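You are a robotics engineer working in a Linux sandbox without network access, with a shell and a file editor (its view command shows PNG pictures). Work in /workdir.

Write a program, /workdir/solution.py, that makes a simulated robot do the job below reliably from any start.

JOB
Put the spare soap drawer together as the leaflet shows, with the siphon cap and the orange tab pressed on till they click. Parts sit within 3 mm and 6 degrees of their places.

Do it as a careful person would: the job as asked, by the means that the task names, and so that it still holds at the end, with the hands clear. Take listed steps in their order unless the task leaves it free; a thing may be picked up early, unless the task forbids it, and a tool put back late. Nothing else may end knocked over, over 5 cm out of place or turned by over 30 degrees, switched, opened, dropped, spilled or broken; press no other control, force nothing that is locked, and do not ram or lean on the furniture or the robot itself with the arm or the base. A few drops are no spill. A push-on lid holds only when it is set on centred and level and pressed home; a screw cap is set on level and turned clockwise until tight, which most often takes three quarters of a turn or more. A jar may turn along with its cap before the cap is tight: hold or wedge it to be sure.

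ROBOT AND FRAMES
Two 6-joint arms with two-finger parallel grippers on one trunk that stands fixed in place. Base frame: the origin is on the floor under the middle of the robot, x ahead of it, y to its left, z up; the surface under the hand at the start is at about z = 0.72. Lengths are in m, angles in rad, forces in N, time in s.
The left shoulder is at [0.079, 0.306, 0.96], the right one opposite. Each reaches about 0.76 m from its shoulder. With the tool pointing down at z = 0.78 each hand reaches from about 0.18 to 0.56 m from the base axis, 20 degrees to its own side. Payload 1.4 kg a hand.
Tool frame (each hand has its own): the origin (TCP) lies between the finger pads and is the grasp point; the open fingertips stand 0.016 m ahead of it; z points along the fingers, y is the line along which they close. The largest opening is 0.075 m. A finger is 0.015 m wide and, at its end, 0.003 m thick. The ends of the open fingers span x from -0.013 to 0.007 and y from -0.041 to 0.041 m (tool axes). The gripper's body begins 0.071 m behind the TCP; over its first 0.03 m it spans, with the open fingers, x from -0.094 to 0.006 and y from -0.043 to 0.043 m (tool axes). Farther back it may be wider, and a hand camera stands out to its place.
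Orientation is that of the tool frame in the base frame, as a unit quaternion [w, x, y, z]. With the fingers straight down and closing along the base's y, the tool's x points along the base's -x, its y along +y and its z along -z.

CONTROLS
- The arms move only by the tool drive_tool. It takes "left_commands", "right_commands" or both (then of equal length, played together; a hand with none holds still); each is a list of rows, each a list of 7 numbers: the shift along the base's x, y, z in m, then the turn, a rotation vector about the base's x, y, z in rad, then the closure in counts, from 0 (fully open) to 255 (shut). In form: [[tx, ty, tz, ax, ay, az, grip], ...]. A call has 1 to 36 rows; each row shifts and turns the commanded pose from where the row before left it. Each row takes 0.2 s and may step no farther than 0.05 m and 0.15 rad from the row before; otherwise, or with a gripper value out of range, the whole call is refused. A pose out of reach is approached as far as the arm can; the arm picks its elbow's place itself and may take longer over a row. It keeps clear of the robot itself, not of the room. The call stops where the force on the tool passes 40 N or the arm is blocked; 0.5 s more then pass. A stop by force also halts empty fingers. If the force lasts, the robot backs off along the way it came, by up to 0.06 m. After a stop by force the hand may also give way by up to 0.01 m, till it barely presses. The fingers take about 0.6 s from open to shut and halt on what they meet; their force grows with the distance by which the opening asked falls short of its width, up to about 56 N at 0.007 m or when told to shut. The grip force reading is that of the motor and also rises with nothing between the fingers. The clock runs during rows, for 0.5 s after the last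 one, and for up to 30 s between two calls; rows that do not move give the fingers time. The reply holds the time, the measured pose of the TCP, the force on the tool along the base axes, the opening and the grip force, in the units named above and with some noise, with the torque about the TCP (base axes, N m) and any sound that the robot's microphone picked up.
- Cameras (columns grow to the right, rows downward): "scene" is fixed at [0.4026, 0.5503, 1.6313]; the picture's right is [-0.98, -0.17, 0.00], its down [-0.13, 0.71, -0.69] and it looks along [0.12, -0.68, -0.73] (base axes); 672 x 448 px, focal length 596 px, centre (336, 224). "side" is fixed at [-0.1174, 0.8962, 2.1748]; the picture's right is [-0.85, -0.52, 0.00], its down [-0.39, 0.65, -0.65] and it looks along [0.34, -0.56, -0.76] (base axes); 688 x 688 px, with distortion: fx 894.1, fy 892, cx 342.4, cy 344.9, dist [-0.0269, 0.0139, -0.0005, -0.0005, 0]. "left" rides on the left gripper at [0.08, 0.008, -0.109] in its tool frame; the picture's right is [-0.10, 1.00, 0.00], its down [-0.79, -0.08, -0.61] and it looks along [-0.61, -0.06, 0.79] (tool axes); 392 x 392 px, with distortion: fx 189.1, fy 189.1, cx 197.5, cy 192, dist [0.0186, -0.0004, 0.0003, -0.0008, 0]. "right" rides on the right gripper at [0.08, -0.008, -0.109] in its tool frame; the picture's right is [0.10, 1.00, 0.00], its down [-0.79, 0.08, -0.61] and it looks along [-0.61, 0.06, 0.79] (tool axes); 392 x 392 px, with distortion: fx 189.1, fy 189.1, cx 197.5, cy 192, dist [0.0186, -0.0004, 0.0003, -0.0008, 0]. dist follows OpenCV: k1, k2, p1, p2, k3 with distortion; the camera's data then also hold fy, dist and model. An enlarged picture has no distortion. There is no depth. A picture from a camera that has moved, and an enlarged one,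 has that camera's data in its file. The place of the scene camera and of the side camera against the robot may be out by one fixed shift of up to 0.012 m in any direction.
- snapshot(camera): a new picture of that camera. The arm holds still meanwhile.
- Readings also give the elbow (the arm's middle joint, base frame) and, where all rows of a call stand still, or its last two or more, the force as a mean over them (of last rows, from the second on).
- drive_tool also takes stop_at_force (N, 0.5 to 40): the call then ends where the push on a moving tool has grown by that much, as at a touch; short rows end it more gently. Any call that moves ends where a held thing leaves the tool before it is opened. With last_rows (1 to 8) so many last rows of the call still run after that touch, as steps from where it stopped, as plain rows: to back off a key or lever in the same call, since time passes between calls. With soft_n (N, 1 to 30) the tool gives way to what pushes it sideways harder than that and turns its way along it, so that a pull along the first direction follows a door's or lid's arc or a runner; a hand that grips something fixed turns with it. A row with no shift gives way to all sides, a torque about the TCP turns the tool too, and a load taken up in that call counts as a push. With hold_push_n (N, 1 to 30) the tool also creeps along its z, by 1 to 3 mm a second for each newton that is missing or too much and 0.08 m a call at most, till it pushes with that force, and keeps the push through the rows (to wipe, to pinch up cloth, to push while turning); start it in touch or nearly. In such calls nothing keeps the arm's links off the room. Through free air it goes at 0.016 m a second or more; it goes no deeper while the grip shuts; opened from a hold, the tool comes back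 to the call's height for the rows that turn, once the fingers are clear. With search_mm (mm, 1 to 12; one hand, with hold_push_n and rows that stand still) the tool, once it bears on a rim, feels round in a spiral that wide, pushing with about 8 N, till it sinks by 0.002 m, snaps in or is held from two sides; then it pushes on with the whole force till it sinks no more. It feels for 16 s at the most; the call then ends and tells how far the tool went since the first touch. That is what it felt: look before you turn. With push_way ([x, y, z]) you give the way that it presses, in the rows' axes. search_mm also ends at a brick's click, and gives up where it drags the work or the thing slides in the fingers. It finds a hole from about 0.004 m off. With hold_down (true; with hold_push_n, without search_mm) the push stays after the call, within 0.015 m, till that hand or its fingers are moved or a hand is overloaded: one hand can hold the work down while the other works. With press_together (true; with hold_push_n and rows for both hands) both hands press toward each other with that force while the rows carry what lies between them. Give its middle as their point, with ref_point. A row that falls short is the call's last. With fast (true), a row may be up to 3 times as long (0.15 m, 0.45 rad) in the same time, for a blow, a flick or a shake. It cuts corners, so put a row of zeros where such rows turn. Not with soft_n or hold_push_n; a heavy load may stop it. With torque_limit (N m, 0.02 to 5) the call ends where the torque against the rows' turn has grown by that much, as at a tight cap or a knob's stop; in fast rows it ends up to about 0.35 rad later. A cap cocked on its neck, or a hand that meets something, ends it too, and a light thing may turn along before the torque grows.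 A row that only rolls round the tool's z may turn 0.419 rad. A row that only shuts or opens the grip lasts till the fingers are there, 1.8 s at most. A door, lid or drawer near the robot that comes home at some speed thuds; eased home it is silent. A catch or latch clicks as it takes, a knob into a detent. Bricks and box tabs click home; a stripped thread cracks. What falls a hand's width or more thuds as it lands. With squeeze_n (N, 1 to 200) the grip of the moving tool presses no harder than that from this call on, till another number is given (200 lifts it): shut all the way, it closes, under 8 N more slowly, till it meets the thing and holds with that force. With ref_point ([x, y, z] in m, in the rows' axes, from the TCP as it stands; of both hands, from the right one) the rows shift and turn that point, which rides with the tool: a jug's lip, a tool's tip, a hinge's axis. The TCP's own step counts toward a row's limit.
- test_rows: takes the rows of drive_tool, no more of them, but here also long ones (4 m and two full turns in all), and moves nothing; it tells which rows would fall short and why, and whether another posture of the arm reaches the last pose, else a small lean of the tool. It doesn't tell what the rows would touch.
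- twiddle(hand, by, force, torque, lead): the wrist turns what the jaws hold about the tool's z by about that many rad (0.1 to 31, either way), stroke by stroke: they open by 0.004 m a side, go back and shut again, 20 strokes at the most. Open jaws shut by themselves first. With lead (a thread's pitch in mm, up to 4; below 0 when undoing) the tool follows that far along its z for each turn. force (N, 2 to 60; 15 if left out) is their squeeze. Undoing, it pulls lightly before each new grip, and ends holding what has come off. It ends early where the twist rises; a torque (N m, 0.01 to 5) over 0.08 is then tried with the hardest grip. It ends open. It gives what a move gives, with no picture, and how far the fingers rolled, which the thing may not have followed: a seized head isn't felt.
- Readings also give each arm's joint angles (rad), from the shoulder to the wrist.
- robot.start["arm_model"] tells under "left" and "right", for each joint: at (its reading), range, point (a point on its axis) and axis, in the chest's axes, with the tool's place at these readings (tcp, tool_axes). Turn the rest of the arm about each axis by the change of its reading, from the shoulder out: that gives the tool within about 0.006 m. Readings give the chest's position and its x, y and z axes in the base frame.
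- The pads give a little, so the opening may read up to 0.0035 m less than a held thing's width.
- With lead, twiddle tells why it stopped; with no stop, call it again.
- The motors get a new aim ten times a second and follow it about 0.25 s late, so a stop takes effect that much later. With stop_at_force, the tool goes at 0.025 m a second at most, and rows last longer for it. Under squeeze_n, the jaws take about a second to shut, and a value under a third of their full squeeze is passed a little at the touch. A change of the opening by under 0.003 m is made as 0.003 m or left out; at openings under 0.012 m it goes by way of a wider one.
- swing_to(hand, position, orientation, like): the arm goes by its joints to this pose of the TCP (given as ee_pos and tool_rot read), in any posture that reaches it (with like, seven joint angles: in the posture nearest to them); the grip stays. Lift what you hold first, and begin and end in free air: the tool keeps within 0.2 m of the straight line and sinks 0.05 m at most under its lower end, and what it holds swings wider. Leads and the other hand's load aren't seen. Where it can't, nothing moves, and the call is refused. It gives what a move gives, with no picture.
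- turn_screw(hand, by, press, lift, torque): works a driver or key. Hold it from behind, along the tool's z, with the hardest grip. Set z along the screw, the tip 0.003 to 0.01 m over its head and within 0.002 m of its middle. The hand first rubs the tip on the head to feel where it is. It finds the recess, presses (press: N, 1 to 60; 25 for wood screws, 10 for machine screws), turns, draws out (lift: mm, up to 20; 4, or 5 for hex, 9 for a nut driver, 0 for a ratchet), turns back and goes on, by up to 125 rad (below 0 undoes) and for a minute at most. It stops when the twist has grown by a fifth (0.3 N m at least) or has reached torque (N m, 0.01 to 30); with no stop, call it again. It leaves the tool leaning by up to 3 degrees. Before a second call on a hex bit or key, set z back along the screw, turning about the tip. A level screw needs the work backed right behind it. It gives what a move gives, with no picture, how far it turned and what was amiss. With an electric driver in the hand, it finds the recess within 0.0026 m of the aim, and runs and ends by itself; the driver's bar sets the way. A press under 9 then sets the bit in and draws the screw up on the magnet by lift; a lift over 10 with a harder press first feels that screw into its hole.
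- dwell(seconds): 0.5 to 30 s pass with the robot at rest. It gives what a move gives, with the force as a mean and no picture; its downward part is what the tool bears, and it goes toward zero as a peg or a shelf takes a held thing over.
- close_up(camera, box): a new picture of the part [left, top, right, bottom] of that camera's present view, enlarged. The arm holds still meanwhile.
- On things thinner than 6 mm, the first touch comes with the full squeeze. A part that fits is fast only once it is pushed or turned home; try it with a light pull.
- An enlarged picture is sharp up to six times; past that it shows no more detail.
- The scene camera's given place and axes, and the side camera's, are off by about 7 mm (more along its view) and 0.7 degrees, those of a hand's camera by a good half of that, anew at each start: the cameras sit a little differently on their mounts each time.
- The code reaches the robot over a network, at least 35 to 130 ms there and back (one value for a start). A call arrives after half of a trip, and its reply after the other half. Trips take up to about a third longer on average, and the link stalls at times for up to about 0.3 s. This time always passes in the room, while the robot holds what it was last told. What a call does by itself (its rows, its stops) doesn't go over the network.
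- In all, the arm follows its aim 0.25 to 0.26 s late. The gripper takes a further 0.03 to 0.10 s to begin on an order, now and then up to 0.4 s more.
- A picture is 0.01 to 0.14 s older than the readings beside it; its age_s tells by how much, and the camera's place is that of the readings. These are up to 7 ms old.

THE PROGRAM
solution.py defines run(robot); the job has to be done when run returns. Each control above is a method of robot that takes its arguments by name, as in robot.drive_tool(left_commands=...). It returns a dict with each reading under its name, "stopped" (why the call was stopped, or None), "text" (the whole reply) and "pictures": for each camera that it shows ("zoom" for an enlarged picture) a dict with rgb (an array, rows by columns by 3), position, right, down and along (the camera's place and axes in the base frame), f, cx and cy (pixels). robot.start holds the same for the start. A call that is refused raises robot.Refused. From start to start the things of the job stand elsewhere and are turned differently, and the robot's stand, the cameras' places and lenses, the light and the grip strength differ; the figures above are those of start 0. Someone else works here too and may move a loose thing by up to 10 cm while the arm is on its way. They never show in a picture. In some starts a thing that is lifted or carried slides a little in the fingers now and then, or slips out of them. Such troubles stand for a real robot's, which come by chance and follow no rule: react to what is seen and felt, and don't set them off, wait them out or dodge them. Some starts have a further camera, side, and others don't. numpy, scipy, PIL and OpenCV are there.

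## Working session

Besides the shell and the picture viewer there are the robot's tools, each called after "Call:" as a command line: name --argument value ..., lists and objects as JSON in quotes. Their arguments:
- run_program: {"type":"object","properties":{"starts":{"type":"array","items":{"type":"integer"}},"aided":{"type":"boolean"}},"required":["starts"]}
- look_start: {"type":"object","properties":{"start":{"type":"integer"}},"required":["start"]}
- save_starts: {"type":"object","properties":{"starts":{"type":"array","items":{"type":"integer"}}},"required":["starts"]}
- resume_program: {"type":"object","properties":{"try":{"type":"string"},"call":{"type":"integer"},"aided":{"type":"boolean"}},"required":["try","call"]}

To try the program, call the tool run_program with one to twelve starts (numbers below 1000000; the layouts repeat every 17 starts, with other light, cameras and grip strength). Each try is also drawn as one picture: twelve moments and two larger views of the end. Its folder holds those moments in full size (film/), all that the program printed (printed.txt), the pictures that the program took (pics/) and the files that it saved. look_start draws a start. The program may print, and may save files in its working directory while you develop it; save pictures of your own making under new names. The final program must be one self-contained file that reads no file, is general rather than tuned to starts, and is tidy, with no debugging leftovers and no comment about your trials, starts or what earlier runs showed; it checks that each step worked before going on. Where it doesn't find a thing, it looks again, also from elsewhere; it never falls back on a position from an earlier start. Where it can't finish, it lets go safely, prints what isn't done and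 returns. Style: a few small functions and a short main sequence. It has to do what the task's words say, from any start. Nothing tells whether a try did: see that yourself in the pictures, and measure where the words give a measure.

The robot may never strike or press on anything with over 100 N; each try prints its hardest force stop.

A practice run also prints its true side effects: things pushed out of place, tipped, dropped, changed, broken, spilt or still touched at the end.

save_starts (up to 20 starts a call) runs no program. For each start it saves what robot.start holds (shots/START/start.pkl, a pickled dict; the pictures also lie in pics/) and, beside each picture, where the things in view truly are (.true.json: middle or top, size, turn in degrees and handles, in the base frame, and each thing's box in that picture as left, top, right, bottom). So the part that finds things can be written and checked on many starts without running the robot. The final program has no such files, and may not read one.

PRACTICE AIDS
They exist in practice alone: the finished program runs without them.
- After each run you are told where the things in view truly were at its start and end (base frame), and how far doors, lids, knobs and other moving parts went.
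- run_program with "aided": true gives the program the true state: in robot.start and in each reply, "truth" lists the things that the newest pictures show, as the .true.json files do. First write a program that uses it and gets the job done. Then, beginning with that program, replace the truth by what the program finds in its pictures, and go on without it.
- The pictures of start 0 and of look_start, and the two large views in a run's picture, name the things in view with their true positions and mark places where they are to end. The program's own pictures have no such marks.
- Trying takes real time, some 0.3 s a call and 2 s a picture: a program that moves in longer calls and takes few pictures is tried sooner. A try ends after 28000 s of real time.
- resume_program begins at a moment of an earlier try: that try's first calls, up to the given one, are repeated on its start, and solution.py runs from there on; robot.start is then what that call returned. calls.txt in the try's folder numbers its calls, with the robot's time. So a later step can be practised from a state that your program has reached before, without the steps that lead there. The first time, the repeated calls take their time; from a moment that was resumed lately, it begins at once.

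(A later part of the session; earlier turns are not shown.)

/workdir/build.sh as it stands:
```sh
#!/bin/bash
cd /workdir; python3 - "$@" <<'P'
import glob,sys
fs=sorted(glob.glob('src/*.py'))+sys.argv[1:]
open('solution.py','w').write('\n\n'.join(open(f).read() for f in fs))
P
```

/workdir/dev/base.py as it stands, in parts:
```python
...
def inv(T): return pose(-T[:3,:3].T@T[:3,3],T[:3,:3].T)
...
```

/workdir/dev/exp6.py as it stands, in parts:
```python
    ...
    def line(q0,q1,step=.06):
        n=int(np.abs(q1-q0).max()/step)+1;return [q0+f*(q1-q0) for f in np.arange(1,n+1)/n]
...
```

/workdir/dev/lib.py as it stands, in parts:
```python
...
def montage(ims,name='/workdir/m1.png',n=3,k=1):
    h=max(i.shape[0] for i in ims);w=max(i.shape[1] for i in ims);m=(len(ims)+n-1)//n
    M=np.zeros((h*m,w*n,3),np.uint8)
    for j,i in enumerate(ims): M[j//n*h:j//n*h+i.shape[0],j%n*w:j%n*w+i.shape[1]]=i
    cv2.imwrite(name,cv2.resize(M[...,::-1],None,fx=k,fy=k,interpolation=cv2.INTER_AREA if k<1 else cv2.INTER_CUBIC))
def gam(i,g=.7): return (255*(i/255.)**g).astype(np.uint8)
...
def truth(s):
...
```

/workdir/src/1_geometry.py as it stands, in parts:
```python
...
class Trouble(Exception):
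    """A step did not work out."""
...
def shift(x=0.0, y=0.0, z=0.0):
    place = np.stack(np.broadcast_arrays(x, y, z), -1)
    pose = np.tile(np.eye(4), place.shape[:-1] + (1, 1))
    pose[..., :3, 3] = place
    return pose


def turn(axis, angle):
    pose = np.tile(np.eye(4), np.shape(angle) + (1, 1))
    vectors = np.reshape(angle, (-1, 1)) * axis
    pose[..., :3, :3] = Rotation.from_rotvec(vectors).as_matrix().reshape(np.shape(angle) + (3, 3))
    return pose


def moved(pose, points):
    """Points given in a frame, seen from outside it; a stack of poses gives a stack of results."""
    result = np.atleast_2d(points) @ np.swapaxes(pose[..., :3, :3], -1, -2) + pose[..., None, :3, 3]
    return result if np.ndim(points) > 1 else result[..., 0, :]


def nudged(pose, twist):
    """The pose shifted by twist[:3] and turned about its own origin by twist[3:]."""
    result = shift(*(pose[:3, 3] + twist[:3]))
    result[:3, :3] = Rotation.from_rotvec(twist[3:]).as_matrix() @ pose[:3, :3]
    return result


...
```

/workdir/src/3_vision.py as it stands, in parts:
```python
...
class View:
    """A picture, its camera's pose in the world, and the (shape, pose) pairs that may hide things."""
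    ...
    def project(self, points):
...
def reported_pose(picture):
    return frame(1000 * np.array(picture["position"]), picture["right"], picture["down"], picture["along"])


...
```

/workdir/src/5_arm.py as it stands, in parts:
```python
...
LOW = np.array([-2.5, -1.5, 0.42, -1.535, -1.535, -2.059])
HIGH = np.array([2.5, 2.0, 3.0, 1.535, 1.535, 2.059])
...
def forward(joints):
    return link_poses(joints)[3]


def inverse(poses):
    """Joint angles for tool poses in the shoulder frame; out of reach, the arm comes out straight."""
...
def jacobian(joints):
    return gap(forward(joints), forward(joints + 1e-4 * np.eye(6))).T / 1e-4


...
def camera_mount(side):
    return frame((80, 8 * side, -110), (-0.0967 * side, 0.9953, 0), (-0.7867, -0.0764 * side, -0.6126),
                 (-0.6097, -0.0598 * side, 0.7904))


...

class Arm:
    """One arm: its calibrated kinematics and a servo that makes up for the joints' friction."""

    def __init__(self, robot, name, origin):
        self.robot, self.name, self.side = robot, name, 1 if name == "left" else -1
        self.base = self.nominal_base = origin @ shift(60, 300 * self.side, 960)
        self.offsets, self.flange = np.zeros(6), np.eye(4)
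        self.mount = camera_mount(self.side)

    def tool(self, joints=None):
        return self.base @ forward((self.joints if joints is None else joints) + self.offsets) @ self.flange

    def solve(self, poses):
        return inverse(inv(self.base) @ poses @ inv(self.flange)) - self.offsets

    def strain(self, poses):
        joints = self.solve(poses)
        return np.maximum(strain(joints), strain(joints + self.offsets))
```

```bash
cd /workdir && cat > /tmp/b.py <<'P'
exec(open('/workdir/dev/lib.py').read())
th,z=pickle.load(open('runs/004_start2/zooms.pkl','rb'))
for c,k,p in z: print(c,k,p['rgb'].shape,p['f'],p['cx'],p['cy'])
o=pickle.load(open('runs/005_start5/grip.pkl','rb'))
print([(t,c,p['rgb'].shape,p['f']) for t,c,p,r in o][:12])
B,a,out=pickle.load(open('runs/010_start3/arm.pkl','rb'))
E=[]
for t,h,p,r,q in out:
    s=-1;j=(np.array(r[h+'_joint angles'])[[0,1,3,4,5,6]]-[0,0,0,0,np.pi/2,0])*[-s,1,1,1,s,s]
    E.append(1000*np.array(r[h+'_ee_pos'])-(shift(60,300*s,960)@forward(j))[:3,3])
print(np.mean(E,0),np.std(E,0))
P
python3 /tmp/b.py; cat dev/exp3.py | head -30
```

```text
scene gate (448, 672, 3) 3627.8 29.5 -353.7
scene sieve (448, 672, 3) 3231.0 682.5 -702.6
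scene cup (448, 672, 3) 3676.2 927.4 465.9
scene grid (448, 672, 3) 3676.2 682.5 716.8
scene panel (448, 672, 3) 2278.6 641.5 -66.6
scene cap (448, 672, 3) 3676.2 670.5 352.4
scene tab (448, 672, 3) 3676.2 252.4 394.2
scene body (448, 672, 3) 1830.0 603.6 146.7
side gate (688, 688, 3) 5343.5 594.6 -196.5
side sieve (688, 688, 3) 5324.7 1118.4 -174.0
side cup (688, 688, 3) 5385.4 376.5 367.4
side grid (688, 688, 3) 5332.2 -17.8 436.1
side panel (688, 688, 3) 5377.7 852.1 35.7
side cap (688, 688, 3) 5347.3 301.5 235.1
side tab (688, 688, 3) 5377.7 45.1 144.3
side body (688, 688, 3) 5347.3 654.3 169.2
[('own0', 'left', (392, 392, 3), 189.1), ('ownz0', 'left', (392, 392, 3), 372.5), ('own0', 'right', (392, 392, 3), 189.1), ('ownz0', 'right', (392, 392, 3), 372.5), ('a0', 'scene', (448, 672, 3), 2188.2), ('a0', 'side', (688, 688, 3), 2978.0), ('own128', 'left', (392, 392, 3), 189.1), ('ownz128', 'left', (392, 392, 3), 372.5), ('own128', 'right', (392, 392, 3), 189.1), ('ownz128', 'right', (392, 392, 3), 372.5), ('own200', 'left', (392, 392, 3), 189.1), ('ownz200', 'left', (392, 392, 3), 372.5)]
[ 0.02 -0.02 -0.02] [0.25 0.33 0.35]
def run(robot):
    r=robot.start;C={h:tool(r,h) for h in('left','right')};out=[];grip={'left':0,'right':0}
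    def go(G,g=None):
        if g is not None: grip.update(g)
        d={h:np.r_[G[h][:3,3]-C[h][:3,3],rlog(G[h][:3,:3]@C[h][:3,:3].T)] for h in G}
        n=int(max(max(np.linalg.norm(x[:3])/.03,np.linalg.norm(x[3:])/.12) for x in d.values()))+1
        r=robot.drive_tool(**{h+'_commands':[list(d[h]/n)+[grip[h]]]*n+[[0]*6+[grip[h]]]*4 for h in G});C.update(G);print(r['stopped'],r['left_grip_width'],r['right_grip_width']);return r
    def snap(tag,cam,box=None):
        q=robot.snapshot(camera=cam) if box is None else robot.close_up(camera=cam,box=box)
        out.append((tag,cam,q['pictures'][cam if box is None else 'zoom'],{k:v for k,v in q.items() if k not in('pictures','text')}))
    def fixed(tag,h,r):
        c=(tool(r,h)@[-.02,0,-.05,1])[:3]
        for cam in('scene','side'):
            p=robot.start['pictures'][cam];H,W=p['rgb'].shape[:2];u=proj(p,c)[0];hh=.11*p['f']/np.linalg.norm(c-p['position']);hw=hh*W/H
            u=np.clip(u,[hw,hh],[W-hw,H-hh]);snap(tag,cam,[int(u[0]-hw),int(u[1]-hh),int(u[0]+hw),int(u[1]+hh)])
    for g in(0,128,200,255):
        r=go({'right':pose([.45,-.1,.86],rz(.4)@ry(-.4)@DOWN),'left':pose([.2,.5,.95],DOWN)},{'right':g,'left':g})
        for h in('left','right'):
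            snap('own%d'%g,h);snap('ownz%d'%g,h,[97,100,297,300])
        if g in(0,255): fixed('a%d'%g,'right',r)
    for a in(1.2,2.1,-.5,-1.3):
        r=go({'right':pose([.48,-.1,.88],rz(.4)@ry(-.6)@rz(a-.4)@DOWN)},{'right':128});fixed('b%.1f'%a,'right',r)
    r=go({'right':pose([.55,-.1,.95],rz(.4)@ry(-1.57)@DOWN)},{'right':128});fixed('c','right',r)
    r=go({'right':pose([.55,-.1,.95],rz(.4)@ry(-1.57)@rz(1.57)@DOWN)},{'right':128});fixed('d','right',r)
    pickle.dump(out,open('grip.pkl','wb'))
```

```bash
cd /workdir && python3 - <<'P'
s=open('src/5_arm.py').read()
s=s[:s.index('class Arm:')]
s+='''def eased(start, end, pace=0.1):
    """Steps from start to end that begin and finish gently and are at most `pace` long."""
    count = int(1.5 * np.abs(end - start).max() / pace) + 2
    return start + np.multiply.outer((1 - np.cos(np.arange(1, count + 1) * np.pi / count)) / 2, end - start)


SHOULDER = np.eye(6)[1]
PARKED = np.array([1.1, 0.0, 1.8, 1.1, 0.0, 0.0])
STIFFNESS = 1000 * np.array([80, 80, 80, 10, 10, 10])
RUN_UP = DEG * np.array([0.8, 0.0, 1.2, 1.5, 1.5, 1.5])
SCATTER = DEG * np.array([0.04, 0.0, 0.06, 0.12, 0.1, 0.1])
JOINT_SETS = np.array([bits for bits in np.ndindex(*[2] * 6) if bits[1]], bool)
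MODEL_SPREAD = np.r_[15, 15, 8, 0.01, 0.01, 0.03, [0.04] * 6, 3, 3, 3]


class Arm:
    """One arm: its calibrated kinematics and a servo that makes up for the joints' friction."""

    def __init__(self, robot, name):
        self.robot, self.name, self.side = robot, name, 1 if name == "left" else -1
        self.shoulder = shift(60, 300 * self.side, 960)
        self.mount = camera_mount(self.side)
        self.band, self.ways = DEG * np.array([0.4, 1.0, 0.65, 0.65, 0.7, 0.5]), np.zeros(6)
        self.closure, self.sightings = 0, []
        self.read(robot.start)
        self.aim = self.joints
        self.stand_at(np.eye(4))

    def stand_at(self, origin):
        self.base = self.nominal_base = origin @ self.shoulder
        self.offsets, self.flange = np.zeros(6), np.eye(4)

    def tool(self, joints=None):
        return self.base @ forward((self.joints if joints is None else joints) + self.offsets) @ self.flange

    def solve(self, poses):
        return inverse(inv(self.base) @ poses @ inv(self.flange)) - self.offsets

    def strain(self, poses):
        joints = self.solve(poses)
        return np.maximum(strain(joints), strain(joints + self.offsets))

    def slopes(self, joints, held=np.eye(4)):
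        """How a frame that rides with the tool moves with each joint."""
        return gap(self.tool(joints) @ held, self.tool(joints + 1e-4 * np.eye(6)) @ held).T / 1e-4

    def learn(self, tool):
        """Refits the kinematics to all poses in which the tool was seen, exactly for this last one."""
        self.sightings.append((self.joints, tool))
        joints, tools = map(np.array, zip(*self.sightings))
        alike = np.exp(-(norm(joints[:, None] - joints, axis=2) / 0.15) ** 2).sum(1, keepdims=True)

        def misses(model):
            model = model * MODEL_SPREAD
            self.base, self.offsets = nudged(self.nominal_base, model[:6]), model[6:12]
            self.flange = shift(*model[12:])
            errors = gap(self.tool(joints), tools) / np.repeat([1.5, 0.005], 3) / np.sqrt(alike)
            return np.r_[errors.ravel(), model / MODEL_SPREAD]
        misses(least_squares(misses, np.zeros(15), loss="soft_l1", f_scale=2).x)
        self.flange = self.flange @ inv(self.tool()) @ tool

    def read(self, reply):
        angles = np.delete(reply[self.name + "_joint angles"], 2) - [0, 0, 0, 0, np.pi / 2, 0]
        rounded = angles * [-self.side, 1, 1, 1, self.side, self.side]
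        miss = 1000 * np.array(reply[self.name + "_ee_pos"]) - (self.shoulder @ forward(rounded))[:3, 3]
        self.joints = rounded + np.linalg.pinv(jacobian(rounded)[:3], 0.1) @ miss
        self.opening = 1000 * reply[self.name + "_grip_width"]

    def play(self, aims, **options):
        """Leads the motors' aim through these joint angles; gives what the robot tells."""
        poses, rows, told = forward(np.vstack([self.aim, aims])), [], ""
        for step in gap(poses[:-1], poses[1:]):
            count = int(max(norm(step[:3]) / 49, norm(step[3:]) / 0.149)) + 1
            rows += [(step * np.repeat([0.001, 1], 3) / count).tolist() + [self.closure]] * count
        for first in range(0, len(rows), 36):
            reply = self.robot.drive_tool(**{self.name + "_commands": rows[first:first + 36]}, **options)
            self.read(reply)
            told += reply["text"]
            if reply["stopped"]:
                self.aim = self.joints
                raise Trouble(f"the {self.name} arm was stopped: {reply['stopped']}")
        self.aim = aims[-1]
        return told

    def follow(self, *stretches):
        """Moves through free air, leading each joint by its dead band, and relaxes at the end."""
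        path = np.vstack([self.joints, *stretches])
        ways = np.sign(np.diff(path, axis=0)) * (np.ptp(path, axis=0) > 0.05 * DEG)
        for k in range(1, len(ways)):
            ways[k] = np.where(ways[k] == 0, ways[k - 1], ways[k])
        aims = path[1:] + ways * self.band
        self.play([*aims, aims[-1], aims[-1], path[-1]])
        short = ((path[-1] - self.joints) * ways[-1]).clip(-0.5 * DEG, 0.5 * DEG)
        self.band = (self.band + 0.2 * short * (ways[-1] * self.ways < 0)).clip(0.1 * DEG, 2.5 * DEG)
        self.ways = np.where(ways[-1] == 0, self.ways, ways[-1])
        self.aim = np.where(ways[-1] == 0, self.aim, self.joints)

    def go(self, joints, pace=0.1):
        self.follow(eased(self.joints, joints, pace))

    def glide(self, pose, pace=8.0):
        """Moves the tool along a straight line, as far as the joints allow."""
        start = self.tool()
        twists = eased(np.zeros(6), gap(start, pose) * np.repeat([1, 200], 3), pace) / np.repeat([1, 200], 3)
        path = self.solve(np.array([nudged(start, twist) for twist in twists]))
        self.follow(path.clip(LOW + 0.02, HIGH - 0.02))

    def grip(self, opening, force=200):
        self.closure = int(round(255 * (1 - min(opening, 75) / 75)))
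        self.play([self.aim] * 4, squeeze_n=force)

    def raised(self, joints, height):
        """The joints with the shoulder alone leant back till the tool is so much higher."""
        return joints + SHOULDER * height / self.slopes(joints)[2, 1]

    def best_trim(self, pose, held, levers):
        """How far off `held` would land on `pose` by the shoulder alone, and the best joints to aim for."""
        landing = np.where(SHOULDER, self.solve(pose @ inv(held)), self.joints)
        slopes, miss = self.slopes(landing, held) * levers[:, None], gap(self.tool(landing) @ held, pose) * levers
        steps = np.array([np.linalg.pinv(slopes * chosen) @ miss for chosen in JOINT_SETS]) * JOINT_SETS
        left = norm(miss - steps @ slopes.T, axis=1)
        best = np.argmin(left ** 2 + JOINT_SETS @ (SCATTER * norm(slopes, axis=0)) ** 2)
        return left[0], landing + steps[best], JOINT_SETS[best] & (SHOULDER == 0)

    def line_up(self, pose, held, levers, height):
        """Trims the joints, each always from the same side, `height` above the landing; gives the landing."""
        for _ in range(12):
            miss, landing, chosen = self.best_trim(pose, held, levers)
            if miss < 0.25 or not chosen.any():
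                break
            end = self.raised(landing, height)
            if end[1] < self.joints[1] - 0.5 * DEG:
                self.go(np.where(SHOULDER, end, self.joints))
            end = np.where(chosen, end, self.joints)
            self.follow(eased(self.joints, end - RUN_UP * chosen),
                        end - np.outer(np.arange(4, -1, -1) / 4, RUN_UP * chosen))
        return np.where(SHOULDER, landing, self.joints)

    def bearing(self, joints, force, held):
        """The aim at which the arm, standing at these joints, presses `held` down with this force."""
        torques = -force * self.slopes(joints, held)[2]
        return joints + torques / STIFFNESS + self.band * np.tanh(torques / STIFFNESS / self.band)
'''
open('src/5_arm.py','w').write(s)
P
cat > dev/exp7.py <<'P'
def run(robot):
    import pickle
    arms=[Arm(robot,h) for h in('left','right')]
    np.set_printoptions(precision=2,suppress=True,linewidth=170)
    for a in arms: a.go(PARKED*[a.side,1,1,1,1,1])
    a=arms[1];rng=np.random.default_rng(0);out=[]
    for r,th,az in((.5,15,.3),(.66,45,.5),(.73,66,.4)):
        P=shift(60,-300,0)@turn(Z,az)@shift(r*1000,0,880)@turn(Y,-th*DEG)@turn(Z,-90*DEG+.3)@TOOL_DOWN
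        q=a.solve(P);a.go(q);print('go',(q-a.joints)/DEG,a.band/DEG,q)
        for k in range(8):
            G=shift(*rng.normal(0,2,2),-35*(1-k%2))@P;a.glide(G);print('glide',gap(a.tool(),G)[:3],(a.solve(G)-a.joints)/DEG)
        print(a.band/DEG)
        held=shift(0,0,9)@inv(P)@shift(*P[:3,3])@shift(z=-50);L=np.array([1,1,1,25,25,45.])
        for k in range(5):
            G=shift(*rng.normal(0,1.5,2),-22)@P@held
            n=[0];f=a.follow
            def cnt(*s):
                q0=a.joints;f(*s);n[0]+=1;out.append((q0,s[-1][-1],a.joints))
            a.follow=cnt;land=a.line_up(G,held,L,22);a.follow=f
            m=a.best_trim(G,held,L)[0];q0=a.joints;a.go(a.raised(land,4),.01)
            print('line_up',n[0],'%.2f'%m,'after %.2f'%a.best_trim(G,held,L)[0],(a.joints-q0)/DEG,'z',gap(G,a.tool()@held)[2].round(1))
    E=np.array([np.where(abs(t-q0)>1e-9,(t-q)/DEG,np.nan) for q0,t,q in out]);print(np.nanmean(E,0),np.nanstd(E,0),np.nanmedian(abs(E),0),np.isfinite(E).sum(0))
    pickle.dump(out,open('trim.pkl','wb'))
P
./build.sh dev/exp7.py; python3 -c "import solution"
```

```text
(no output)
```

Call:
run_program --starts '[3,9]'

```text
start 3: the program crashed; ended at 11 s after 3 calls; force stops 0; side effects: none; picture: runs/011_start3/film.png
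truly, at the start (base frame, m): liquid gate middle [0.339, 0.218, 0.759], turned 3.0 degrees; powder sieve middle [0.275, 0.325, 0.76], turned -174.0 degrees; softener cup middle [0.429, -0.156, 0.757], turned 32.0 degrees; softener grid middle [0.323, -0.337, 0.736], turned 96.0 degrees; drawer front panel middle [0.471, 0.258, 0.763], turned 78.0 degrees; siphon cap middle [0.44, -0.368, 0.737], turned 20.0 degrees; release tab middle [0.33, -0.089, 0.736], turned 159.0 degrees; soap drawer board middle [0.46, 0.004, 0.732], turned -87.0 degrees; soap drawer body middle [0.52, 0.007, 0.758], turned -87.0 degrees
truly, at the end (base frame, m): liquid gate middle [0.339, 0.218, 0.759], turned 3.0 degrees; powder sieve middle [0.275, 0.325, 0.76], turned -174.0 degrees; softener cup middle [0.429, -0.156, 0.757], turned 32.0 degrees; softener grid middle [0.323, -0.337, 0.736], turned 96.0 degrees; drawer front panel middle [0.471, 0.258, 0.763], turned 78.0 degrees; siphon cap middle [0.44, -0.368, 0.737], turned 20.0 degrees; release tab middle [0.33, -0.089, 0.736], turned 159.0 degrees
Traceback (most recent call last):
  File "solution.py", line 784, in run
    q=a.solve(P);a.go(q);print('go',(q-a.joints)/DEG,a.band/DEG,q)
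                 ~~~~^^^
  File "solution.py", line 625, in go
    self.follow(eased(self.joints, joints, pace))
    ~~~~~~~~~~~^^^^^^^^^^^^^^^^^^^^^^^^^^^^^^^^^^
  File "solution.py", line 618, in follow
    self.play([*aims, aims[-1], aims[-1], path[-1]])
    ~~~~~~~~~^^^^^^^^^^^^^^^^^^^^^^^^^^^^^^^^^^^^^^^
  File "solution.py", line 607, in play
    raise Trouble(f"the {self.name} arm was stopped: {reply['stopped']}")
<run_path>.Trouble: the right arm was stopped: stopped in row 7 (right hand): the arm was blocked; the commanded pose is now the measured one

start 9: the program crashed; ended at 11 s after 2 calls; force stops 0; side effects: none; picture: runs/011_start9/film.png
truly, at the start (base frame, m): liquid gate middle [0.415, 0.258, 0.759], turned -3.0 degrees; powder sieve middle [0.448, 0.173, 0.76], turned -42.0 degrees; softener cup middle [0.551, -0.233, 0.757], turned 119.0 degrees; softener grid middle [0.431, -0.285, 0.74], turned 100.0 degrees; drawer front panel middle [0.542, 0.272, 0.763], turned 69.0 degrees; siphon cap middle [0.537, 0.137, 0.737], turned -109.0 degrees; release tab middle [0.399, -0.014, 0.736], turned 179.0 degrees; soap drawer board middle [0.512, 0.032, 0.732], turned -93.0 degrees; soap drawer body middle [0.572, 0.029, 0.758], turned -93.0 degrees
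truly, at the end (base frame, m): liquid gate middle [0.415, 0.258, 0.759], turned -3.0 degrees; powder sieve middle [0.448, 0.173, 0.76], turned -42.0 degrees; softener cup middle [0.551, -0.233, 0.757], turned 119.0 degrees; softener grid middle [0.431, -0.285, 0.74], turned 100.0 degrees; drawer front panel middle [0.542, 0.272, 0.763], turned 69.0 degrees; siphon cap middle [0.537, 0.137, 0.737], turned -109.0 degrees; release tab middle [0.399, -0.014, 0.736], turned 179.0 degrees
Traceback (most recent call last):
  File "solution.py", line 780, in run
    for a in arms: a.go(PARKED*[a.side,1,1,1,1,1])
                   ~~~~^^^^^^^^^^^^^^^^^^^^^^^^^^^
  File "solution.py", line 625, in go
    self.follow(eased(self.joints, joints, pace))
    ~~~~~~~~~~~^^^^^^^^^^^^^^^^^^^^^^^^^^^^^^^^^^
  File "solution.py", line 618, in follow
    self.play([*aims, aims[-1], aims[-1], path[-1]])
    ~~~~~~~~~^^^^^^^^^^^^^^^^^^^^^^^^^^^^^^^^^^^^^^^
  File "solution.py", line 607, in play
    raise Trouble(f"the {self.name} arm was stopped: {reply['stopped']}")
<run_path>.Trouble: the right arm was stopped: stopped in row 22 (right hand): the arm was blocked; the commanded pose is now the measured one
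```

```bash
cd /workdir && cat runs/011_start9/calls.txt | cut -c1-400; cat runs/011_start3/calls.txt | cut -c1-400; ls runs/011_start9 runs/011_start9/film
```

```text
1 5.8 s drive_tool
2 10.7 s drive_tool
1 5.6 s drive_tool
2 9.6 s drive_tool
3 11.4 s drive_tool
runs/011_start9:
calls.txt
film
film.png
pics
printed.txt
solution.py

runs/011_start9/film:
00_0s.png
01_0s.png
02_0s.png
03_6s.png
04_6s.png
05_6s.png
06_6s.png
07_6s.png
08_6s.png
09_11s.png
10_11s.png
11_11s.png
```

View /workdir/runs/011_start9/film.png

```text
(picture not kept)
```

```bash
cd /workdir && cat > dev/exp8.py <<'P'
def run(robot):
    np.set_printoptions(precision=3,suppress=True,linewidth=170)
    d=robot.drive_tool
    class R:
        start=robot.start
        def drive_tool(s,**k):
            r=d(**k)
            if r['stopped']:
                print(np.array(list(k.values())[0])*[1e3,1e3,1e3,57,57,57,1]);print(r['text'])
            return r
    arms=[Arm(R(),h) for h in('left','right')]
    for a in arms:
        print(a.joints)
        try: a.go(PARKED*[a.side,1,1,1,1,1])
        except Trouble: pass
        print(a.joints)
    a=arms[1]
    P=shift(60,-300,0)@turn(Z,.3)@shift(500,0,880)@turn(Y,-15*DEG)@turn(Z,-90*DEG+.3)@TOOL_DOWN
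    q=a.solve(P);print(q)
    try: a.go(q)
    except Trouble: pass
P
./build.sh dev/exp8.py
```

```text
(no output)
```

Call:
run_program --starts '[9]'

```text
start 9: the program ran to its end; ended at 15 s after 3 calls; force stops 0; side effects: none; picture: runs/012_start9/film.png
truly, at the start (base frame, m): liquid gate middle [0.415, 0.258, 0.759], turned -3.0 degrees; powder sieve middle [0.448, 0.173, 0.76], turned -42.0 degrees; softener cup middle [0.551, -0.233, 0.757], turned 119.0 degrees; softener grid middle [0.431, -0.285, 0.74], turned 100.0 degrees; drawer front panel middle [0.542, 0.272, 0.763], turned 69.0 degrees; siphon cap middle [0.537, 0.137, 0.737], turned -109.0 degrees; release tab middle [0.399, -0.014, 0.736], turned 179.0 degrees; soap drawer board middle [0.512, 0.032, 0.732], turned -93.0 degrees; soap drawer body middle [0.572, 0.029, 0.758], turned -93.0 degrees
truly, at the end (base frame, m): liquid gate middle [0.415, 0.258, 0.759], turned -3.0 degrees; powder sieve middle [0.448, 0.173, 0.76], turned -42.0 degrees; softener cup middle [0.551, -0.233, 0.757], turned 119.0 degrees; softener grid middle [0.431, -0.285, 0.74], turned 100.0 degrees; drawer front panel middle [0.542, 0.272, 0.763], turned 69.0 degrees; siphon cap middle [0.537, 0.137, 0.737], turned -109.0 degrees; release tab middle [0.399, -0.014, 0.736], turned 179.0 degrees; soap drawer body middle [0.572, 0.029, 0.758], turned -93.0 degrees; soap drawer board middle [0.512, 0.032, 0.732], turned -93.0 degrees; soap drawer leaflet middle [0.85, 0.002, 0.853], turned -84.0 degrees
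 7.297 -17.835   0.054   0.146  -0.506  -2.36    0.   ]
 [  6.949 -20.917   0.046   0.118  -0.594  -2.706   0.   ]
 [  5.921 -23.744   0.031   0.066  -0.672  -3.013   0.   ]
 [  4.236 -26.186   0.012  -0.007  -0.737  -3.277   0.   ]
 [  1.97  -28.11   -0.012  -0.097  -0.783  -3.493   0.   ]
 [ -0.751 -29.399  -0.039  -0.201  -0.807  -3.66    0.   ]
 [ -3.757 -29.967  -0.066  -0.312  -0.804  -3.773   0.   ]
 [ -6.851 -29.772  -0.092  -0.421  -0.775  -3.832   0.   ]
 [ -9.823 -28.827  -0.115  -0.521  -0.721  -3.836   0.   ]
 [-12.471 -27.196  -0.135  -0.604  -0.646  -3.783   0.   ]
 [-14.621 -24.995  -0.149  -0.665  -0.556  -3.676   0.   ]
 [-16.138 -22.37   -0.157  -0.7    -0.457  -3.515   0.   ]
 [-16.941 -19.488  -0.16   -0.708  -0.357  -3.303   0.   ]
 [-16.999 -16.515  -0.156  -0.688  -0.262  -3.042   0.   ]
 [-16.329 -13.595  -0.147  -0.643  -0.178  -2.735   0.   ]
 [-14.988 -10.845  -0.133  -0.576  -0.11   -2.388   0.   ]
 [-13.062  -8.339  -0.114  -0.492  -0.059  -2.005   0.   ]
 [-10.653  -6.108  -0.093  -0.394  -0.024  -1.592   0.   ]
 [ -7.872  -4.141  -0.068  -0.288  -0.005  -1.155   0.   ]
 [ -4.827  -2.39   -0.042  -0.175   0.002  -0.7     0.   ]
 [ -1.626  -0.78   -0.014  -0.059   0.002  -0.234   0.   ]
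 [  0.      0.      0.      0.      0.      0.      0.   ]
 [  0.      0.      0.      0.      0.      0.      0.   ]
 [  0.483  -0.171  -1.803   0.642   0.942  -0.256   0.   ]]
clock: 10.5
left_ee_pos: [0.1907, 0.556, 0.9837]
left_tool_rot: [0.105, -0.519, 0.846, 0.064]
left_wrist_force: [-0.2, 1.1, -0.8]
left_wrist_torque: [-0.02, 0.0, 0.02]
left_grip_width: 0.075
left_grip_force: 0.3
left_joint angles: [-1.1, -0.002, 0.0, 1.799, 1.098, 1.573, 0.002]
left_elbow: [0.0689, 0.3169, 1.2242]
right_ee_pos: [0.283, -0.4722, 0.9811]
right_tool_rot: [0.085, 0.38, 0.921, -0.017]
right_wrist_force: [0.3, 0.8, -0.4]
right_wrist_torque: [0.03, 0.03, 0.03]
right_grip_width: 0.075
right_grip_force: 0.0
right_joint angles: [-0.682, 0.042, 0.0, 1.763, 1.162, 1.555, 0.101]
right_elbow: [0.0841, -0.3199, 1.2241]
right joints allow a turn about the tool's z of: [1.92, -2.269]
the right forearm leant on something, up to 27 N
chest position: [0.0001, -0.0002, 0.9601]
chest axes: [[1.0, -0.0001, 0.0], [0.0001, 1.0, 0.0], [0.0, 0.0, 1.0]]
stops so far: 1
stopped in row 21 (right hand): the arm was blocked (forearm on something outside); the commanded pose is now the measured one
[-0.682  0.042  1.763  1.163  0.016 -0.101]
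[ 0.326  0.897  0.92   1.062 -0.007  0.275]
```

```bash
cd /workdir && cat > /tmp/b.py <<'P'
exec(open('/workdir/dev/lib.py').read())
ims=[]
for s in range(17):
    st=start(s);B,P,_=truth(s)
    print(s,st['pictures']['scene']['position'],'side' in st['pictures'],B[:2,3].round(),np.array(st['left_ee_pos']),np.array(st['right_ee_pos']), 'parts y %.0f %.0f'%tuple(f([(B@T)[1,3] for T in P.values()]) for f in(min,max)))
    ims.append(cv2.resize(gam(st['pictures']['scene']['rgb']),None,fx=.55,fy=.55,interpolation=cv2.INTER_AREA))
montage(ims,n=4)
P
python3 /tmp/b.py
```

```text
0 [0.4  0.55 1.63] True [ 614. -211.] [0.3  0.4  0.96] [ 0.31 -0.28  1.  ] parts y -501 132
1 [0.15 0.47 1.72] True [684.  24.] [0.27 0.46 0.96] [ 0.26 -0.46  0.96] parts y -372 229
2 [0.8  0.73 1.38] True [580. -55.] [0.28 0.45 1.02] [ 0.36 -0.23  0.96] parts y -420 250
3 [0.79 0.6  1.38] True [520.   7.] [0.33 0.21 0.96] [ 0.28 -0.44  0.96] parts y -375 325
4 [ 0.13 -0.4   1.68] True [549. 127.] [0.23 0.5  1.  ] [ 0.29 -0.42  0.96] parts y -282 393
5 [0.49 0.84 1.42] True [674. -29.] [0.25 0.47 1.01] [ 0.27 -0.45  0.96] parts y -409 237
6 [0.46 0.76 1.42] True [528. -59.] [0.27 0.45 0.96] [ 0.29 -0.17  0.99] parts y -404 232
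7 [0.64 0.63 1.49] True [617.  74.] [0.34 0.2  0.96] [ 0.3  -0.14  0.96] parts y -299 274
8 [0.09 0.38 1.69] True [610. -63.] [0.27 0.45 0.96] [ 0.25 -0.47  0.96] parts y -438 273
9 [0.58 0.64 1.44] True [572.  29.] [0.35 0.18 0.96] [ 0.31 -0.12  0.98] parts y -285 271
10 [0.04 0.97 1.56] True [520. -29.] [0.3  0.13 1.02] [ 0.27 -0.45  0.96] parts y -425 314
11 [0.32 0.54 1.63] True [ 622. -160.] [0.3  0.41 0.96] [ 0.22 -0.51  0.96] parts y -443 108
12 [0.52 0.8  1.34] True [547.  40.] [0.3  0.26 0.96] [ 0.3  -0.41  0.96] parts y -310 353
13 [0.37 0.66 1.41] True [ 639. -109.] [0.31 0.13 0.96] [ 0.26 -0.46  0.96] parts y -456 295
14 [0.08 0.36 1.67] True [ 651. -159.] [0.29 0.41 0.98] [ 0.21 -0.51  1.03] parts y -447 222
15 [0.68 0.62 1.56] True [519.  70.] [0.35 0.19 0.96] [ 0.29 -0.42  0.96] parts y -197 425
16 [0.74 0.59 1.5 ] True [537.  38.] [0.33 0.22 0.99] [ 0.28 -0.43  0.96] parts y -347 351
```

View /workdir/m1.png

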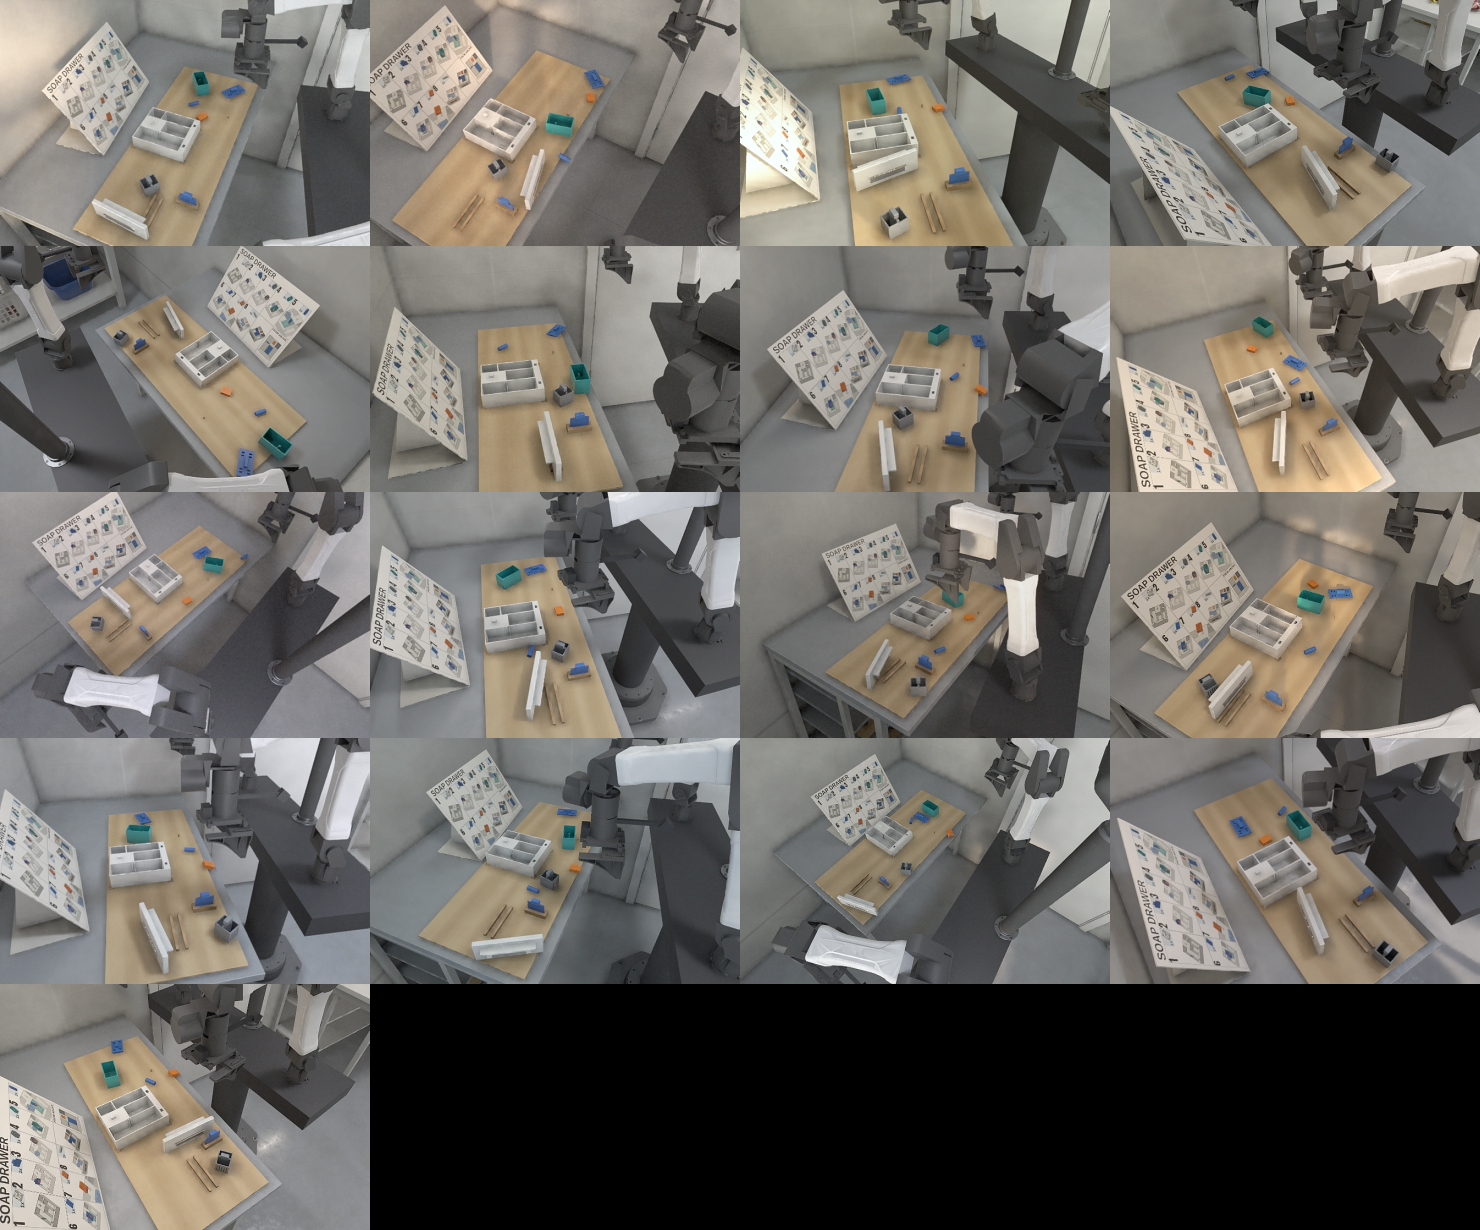

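```bash
cd /workdir && cat > /tmp/b.py <<'P'
exec(open('/workdir/dev/lib.py').read())
cal=pickle.load(open('/tmp/cal.pkl','rb'));print(type(cal),list(cal)[:3])
ims=[]
for s in (0,1,2,4,6,7,9,10,14,15,16,8):
    st=start(s);B,P,_=truth(s);c='side' if s not in (4,) else 'scene'
    v=View(st['pictures'][c],inv(B)@reported_pose(st['pictures'][c]))
    xs,ys=np.meshgrid(np.arange(-700,900,4.),np.arange(600,-500,-4.))
    u=v.project(np.c_[xs.ravel(),ys.ravel(),np.full(xs.size,-9)]).reshape(*xs.shape,2).astype(np.float32)
    im=cv2.remap(gam(v.picture['rgb']),u,None,cv2.INTER_LINEAR)
    for x in(500,600,700): cv2.line(im,((x+700)//4,0),((x+700)//4,300),(255,0,0),1)
    for h in(1,-1): p=moved(inv(B),np.array([60,300.*h,0]));cv2.circle(im,(int((p[0]+700)/4),int((600-p[1])/4)),3,(0,255,0),-1);print(s,p[:2].round(),end=' ')
    cv2.putText(im,str(s),(4,16),0,.5,(255,255,0),1);ims.append(im)
montage(ims,n=4)
P
python3 /tmp/b.py
```

```text
<class 'dict'> [(0, 'scene'), (0, 'side'), (1, 'scene')]
0 [-373. -655.] 0 [ 211. -520.] 1 [-329. -597.] 1 [ 269. -649.] 2 [-249. -578.] 2 [ 340. -464.] 4 [-248. -456.] 4 [ 345. -550.] 6 [-299. -508.] 6 [ 296. -435.] 7 [-310. -515.] 7 [ 282. -609.] 9 [-244. -525.] 9 [ 355. -494.] 10 [-244. -510.] 10 [ 347. -406.] 14 [-416. -622.] 14 [ 182. -580.] 15 [-320. -401.] 15 [ 266. -526.] 16 [-228. -494.] 16 [ 370. -452.] 8 [-314. -580.] 8 [ 284. -527.] 
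```

View /workdir/m1.png

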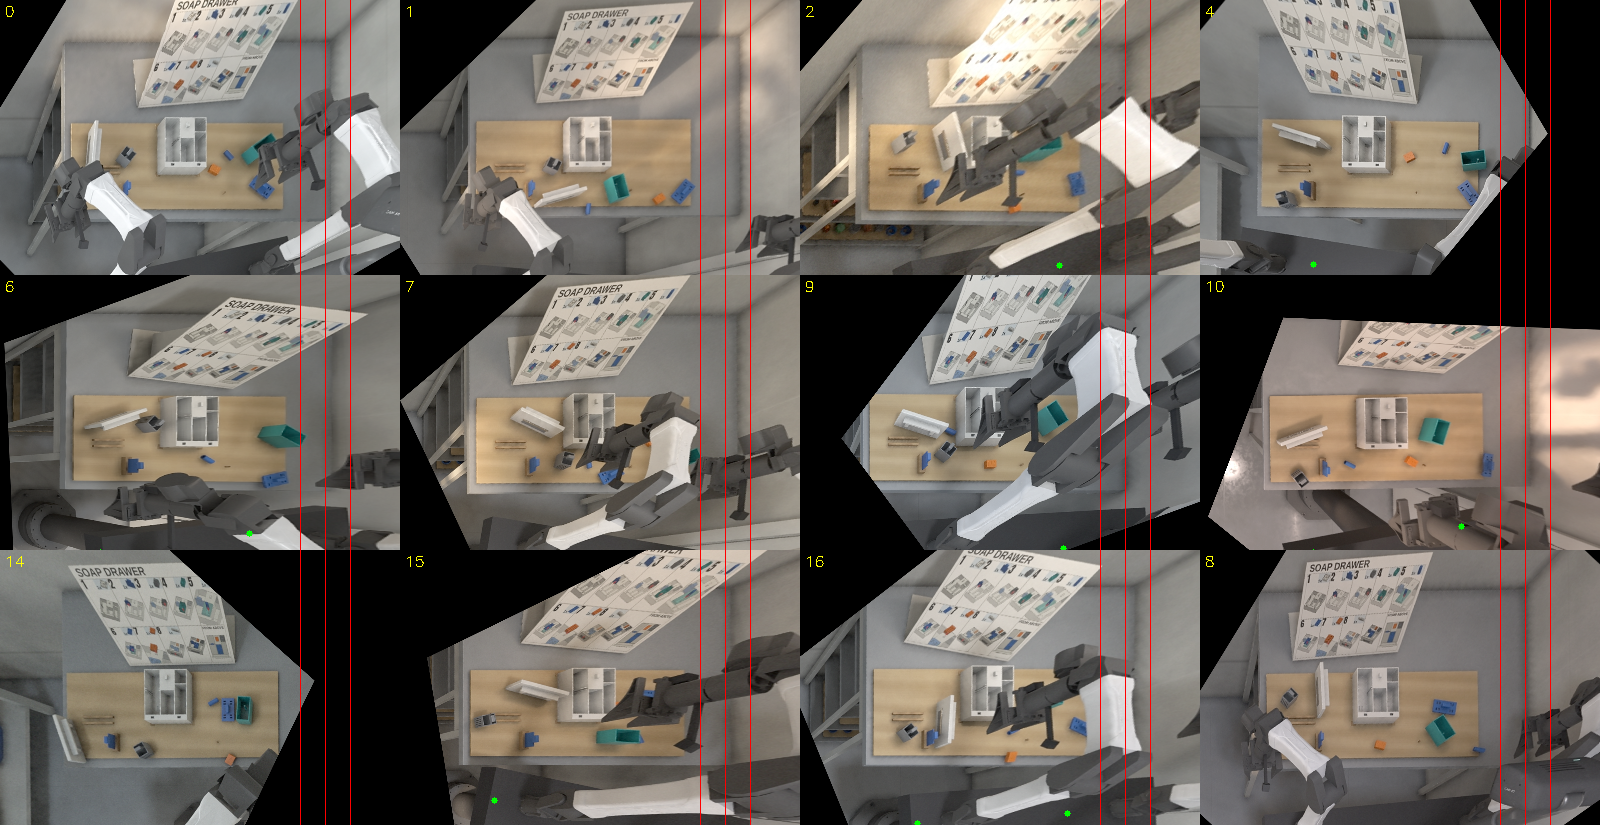

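```bash
cd /workdir && sed -i 's/^PARKED = .*/PARKED = np.array([0.0, -0.5, 2.15, 1.25, 0.0, 0.0])/' src/5_arm.py && ./build.sh dev/exp7.py
```

```text
(no output)
```

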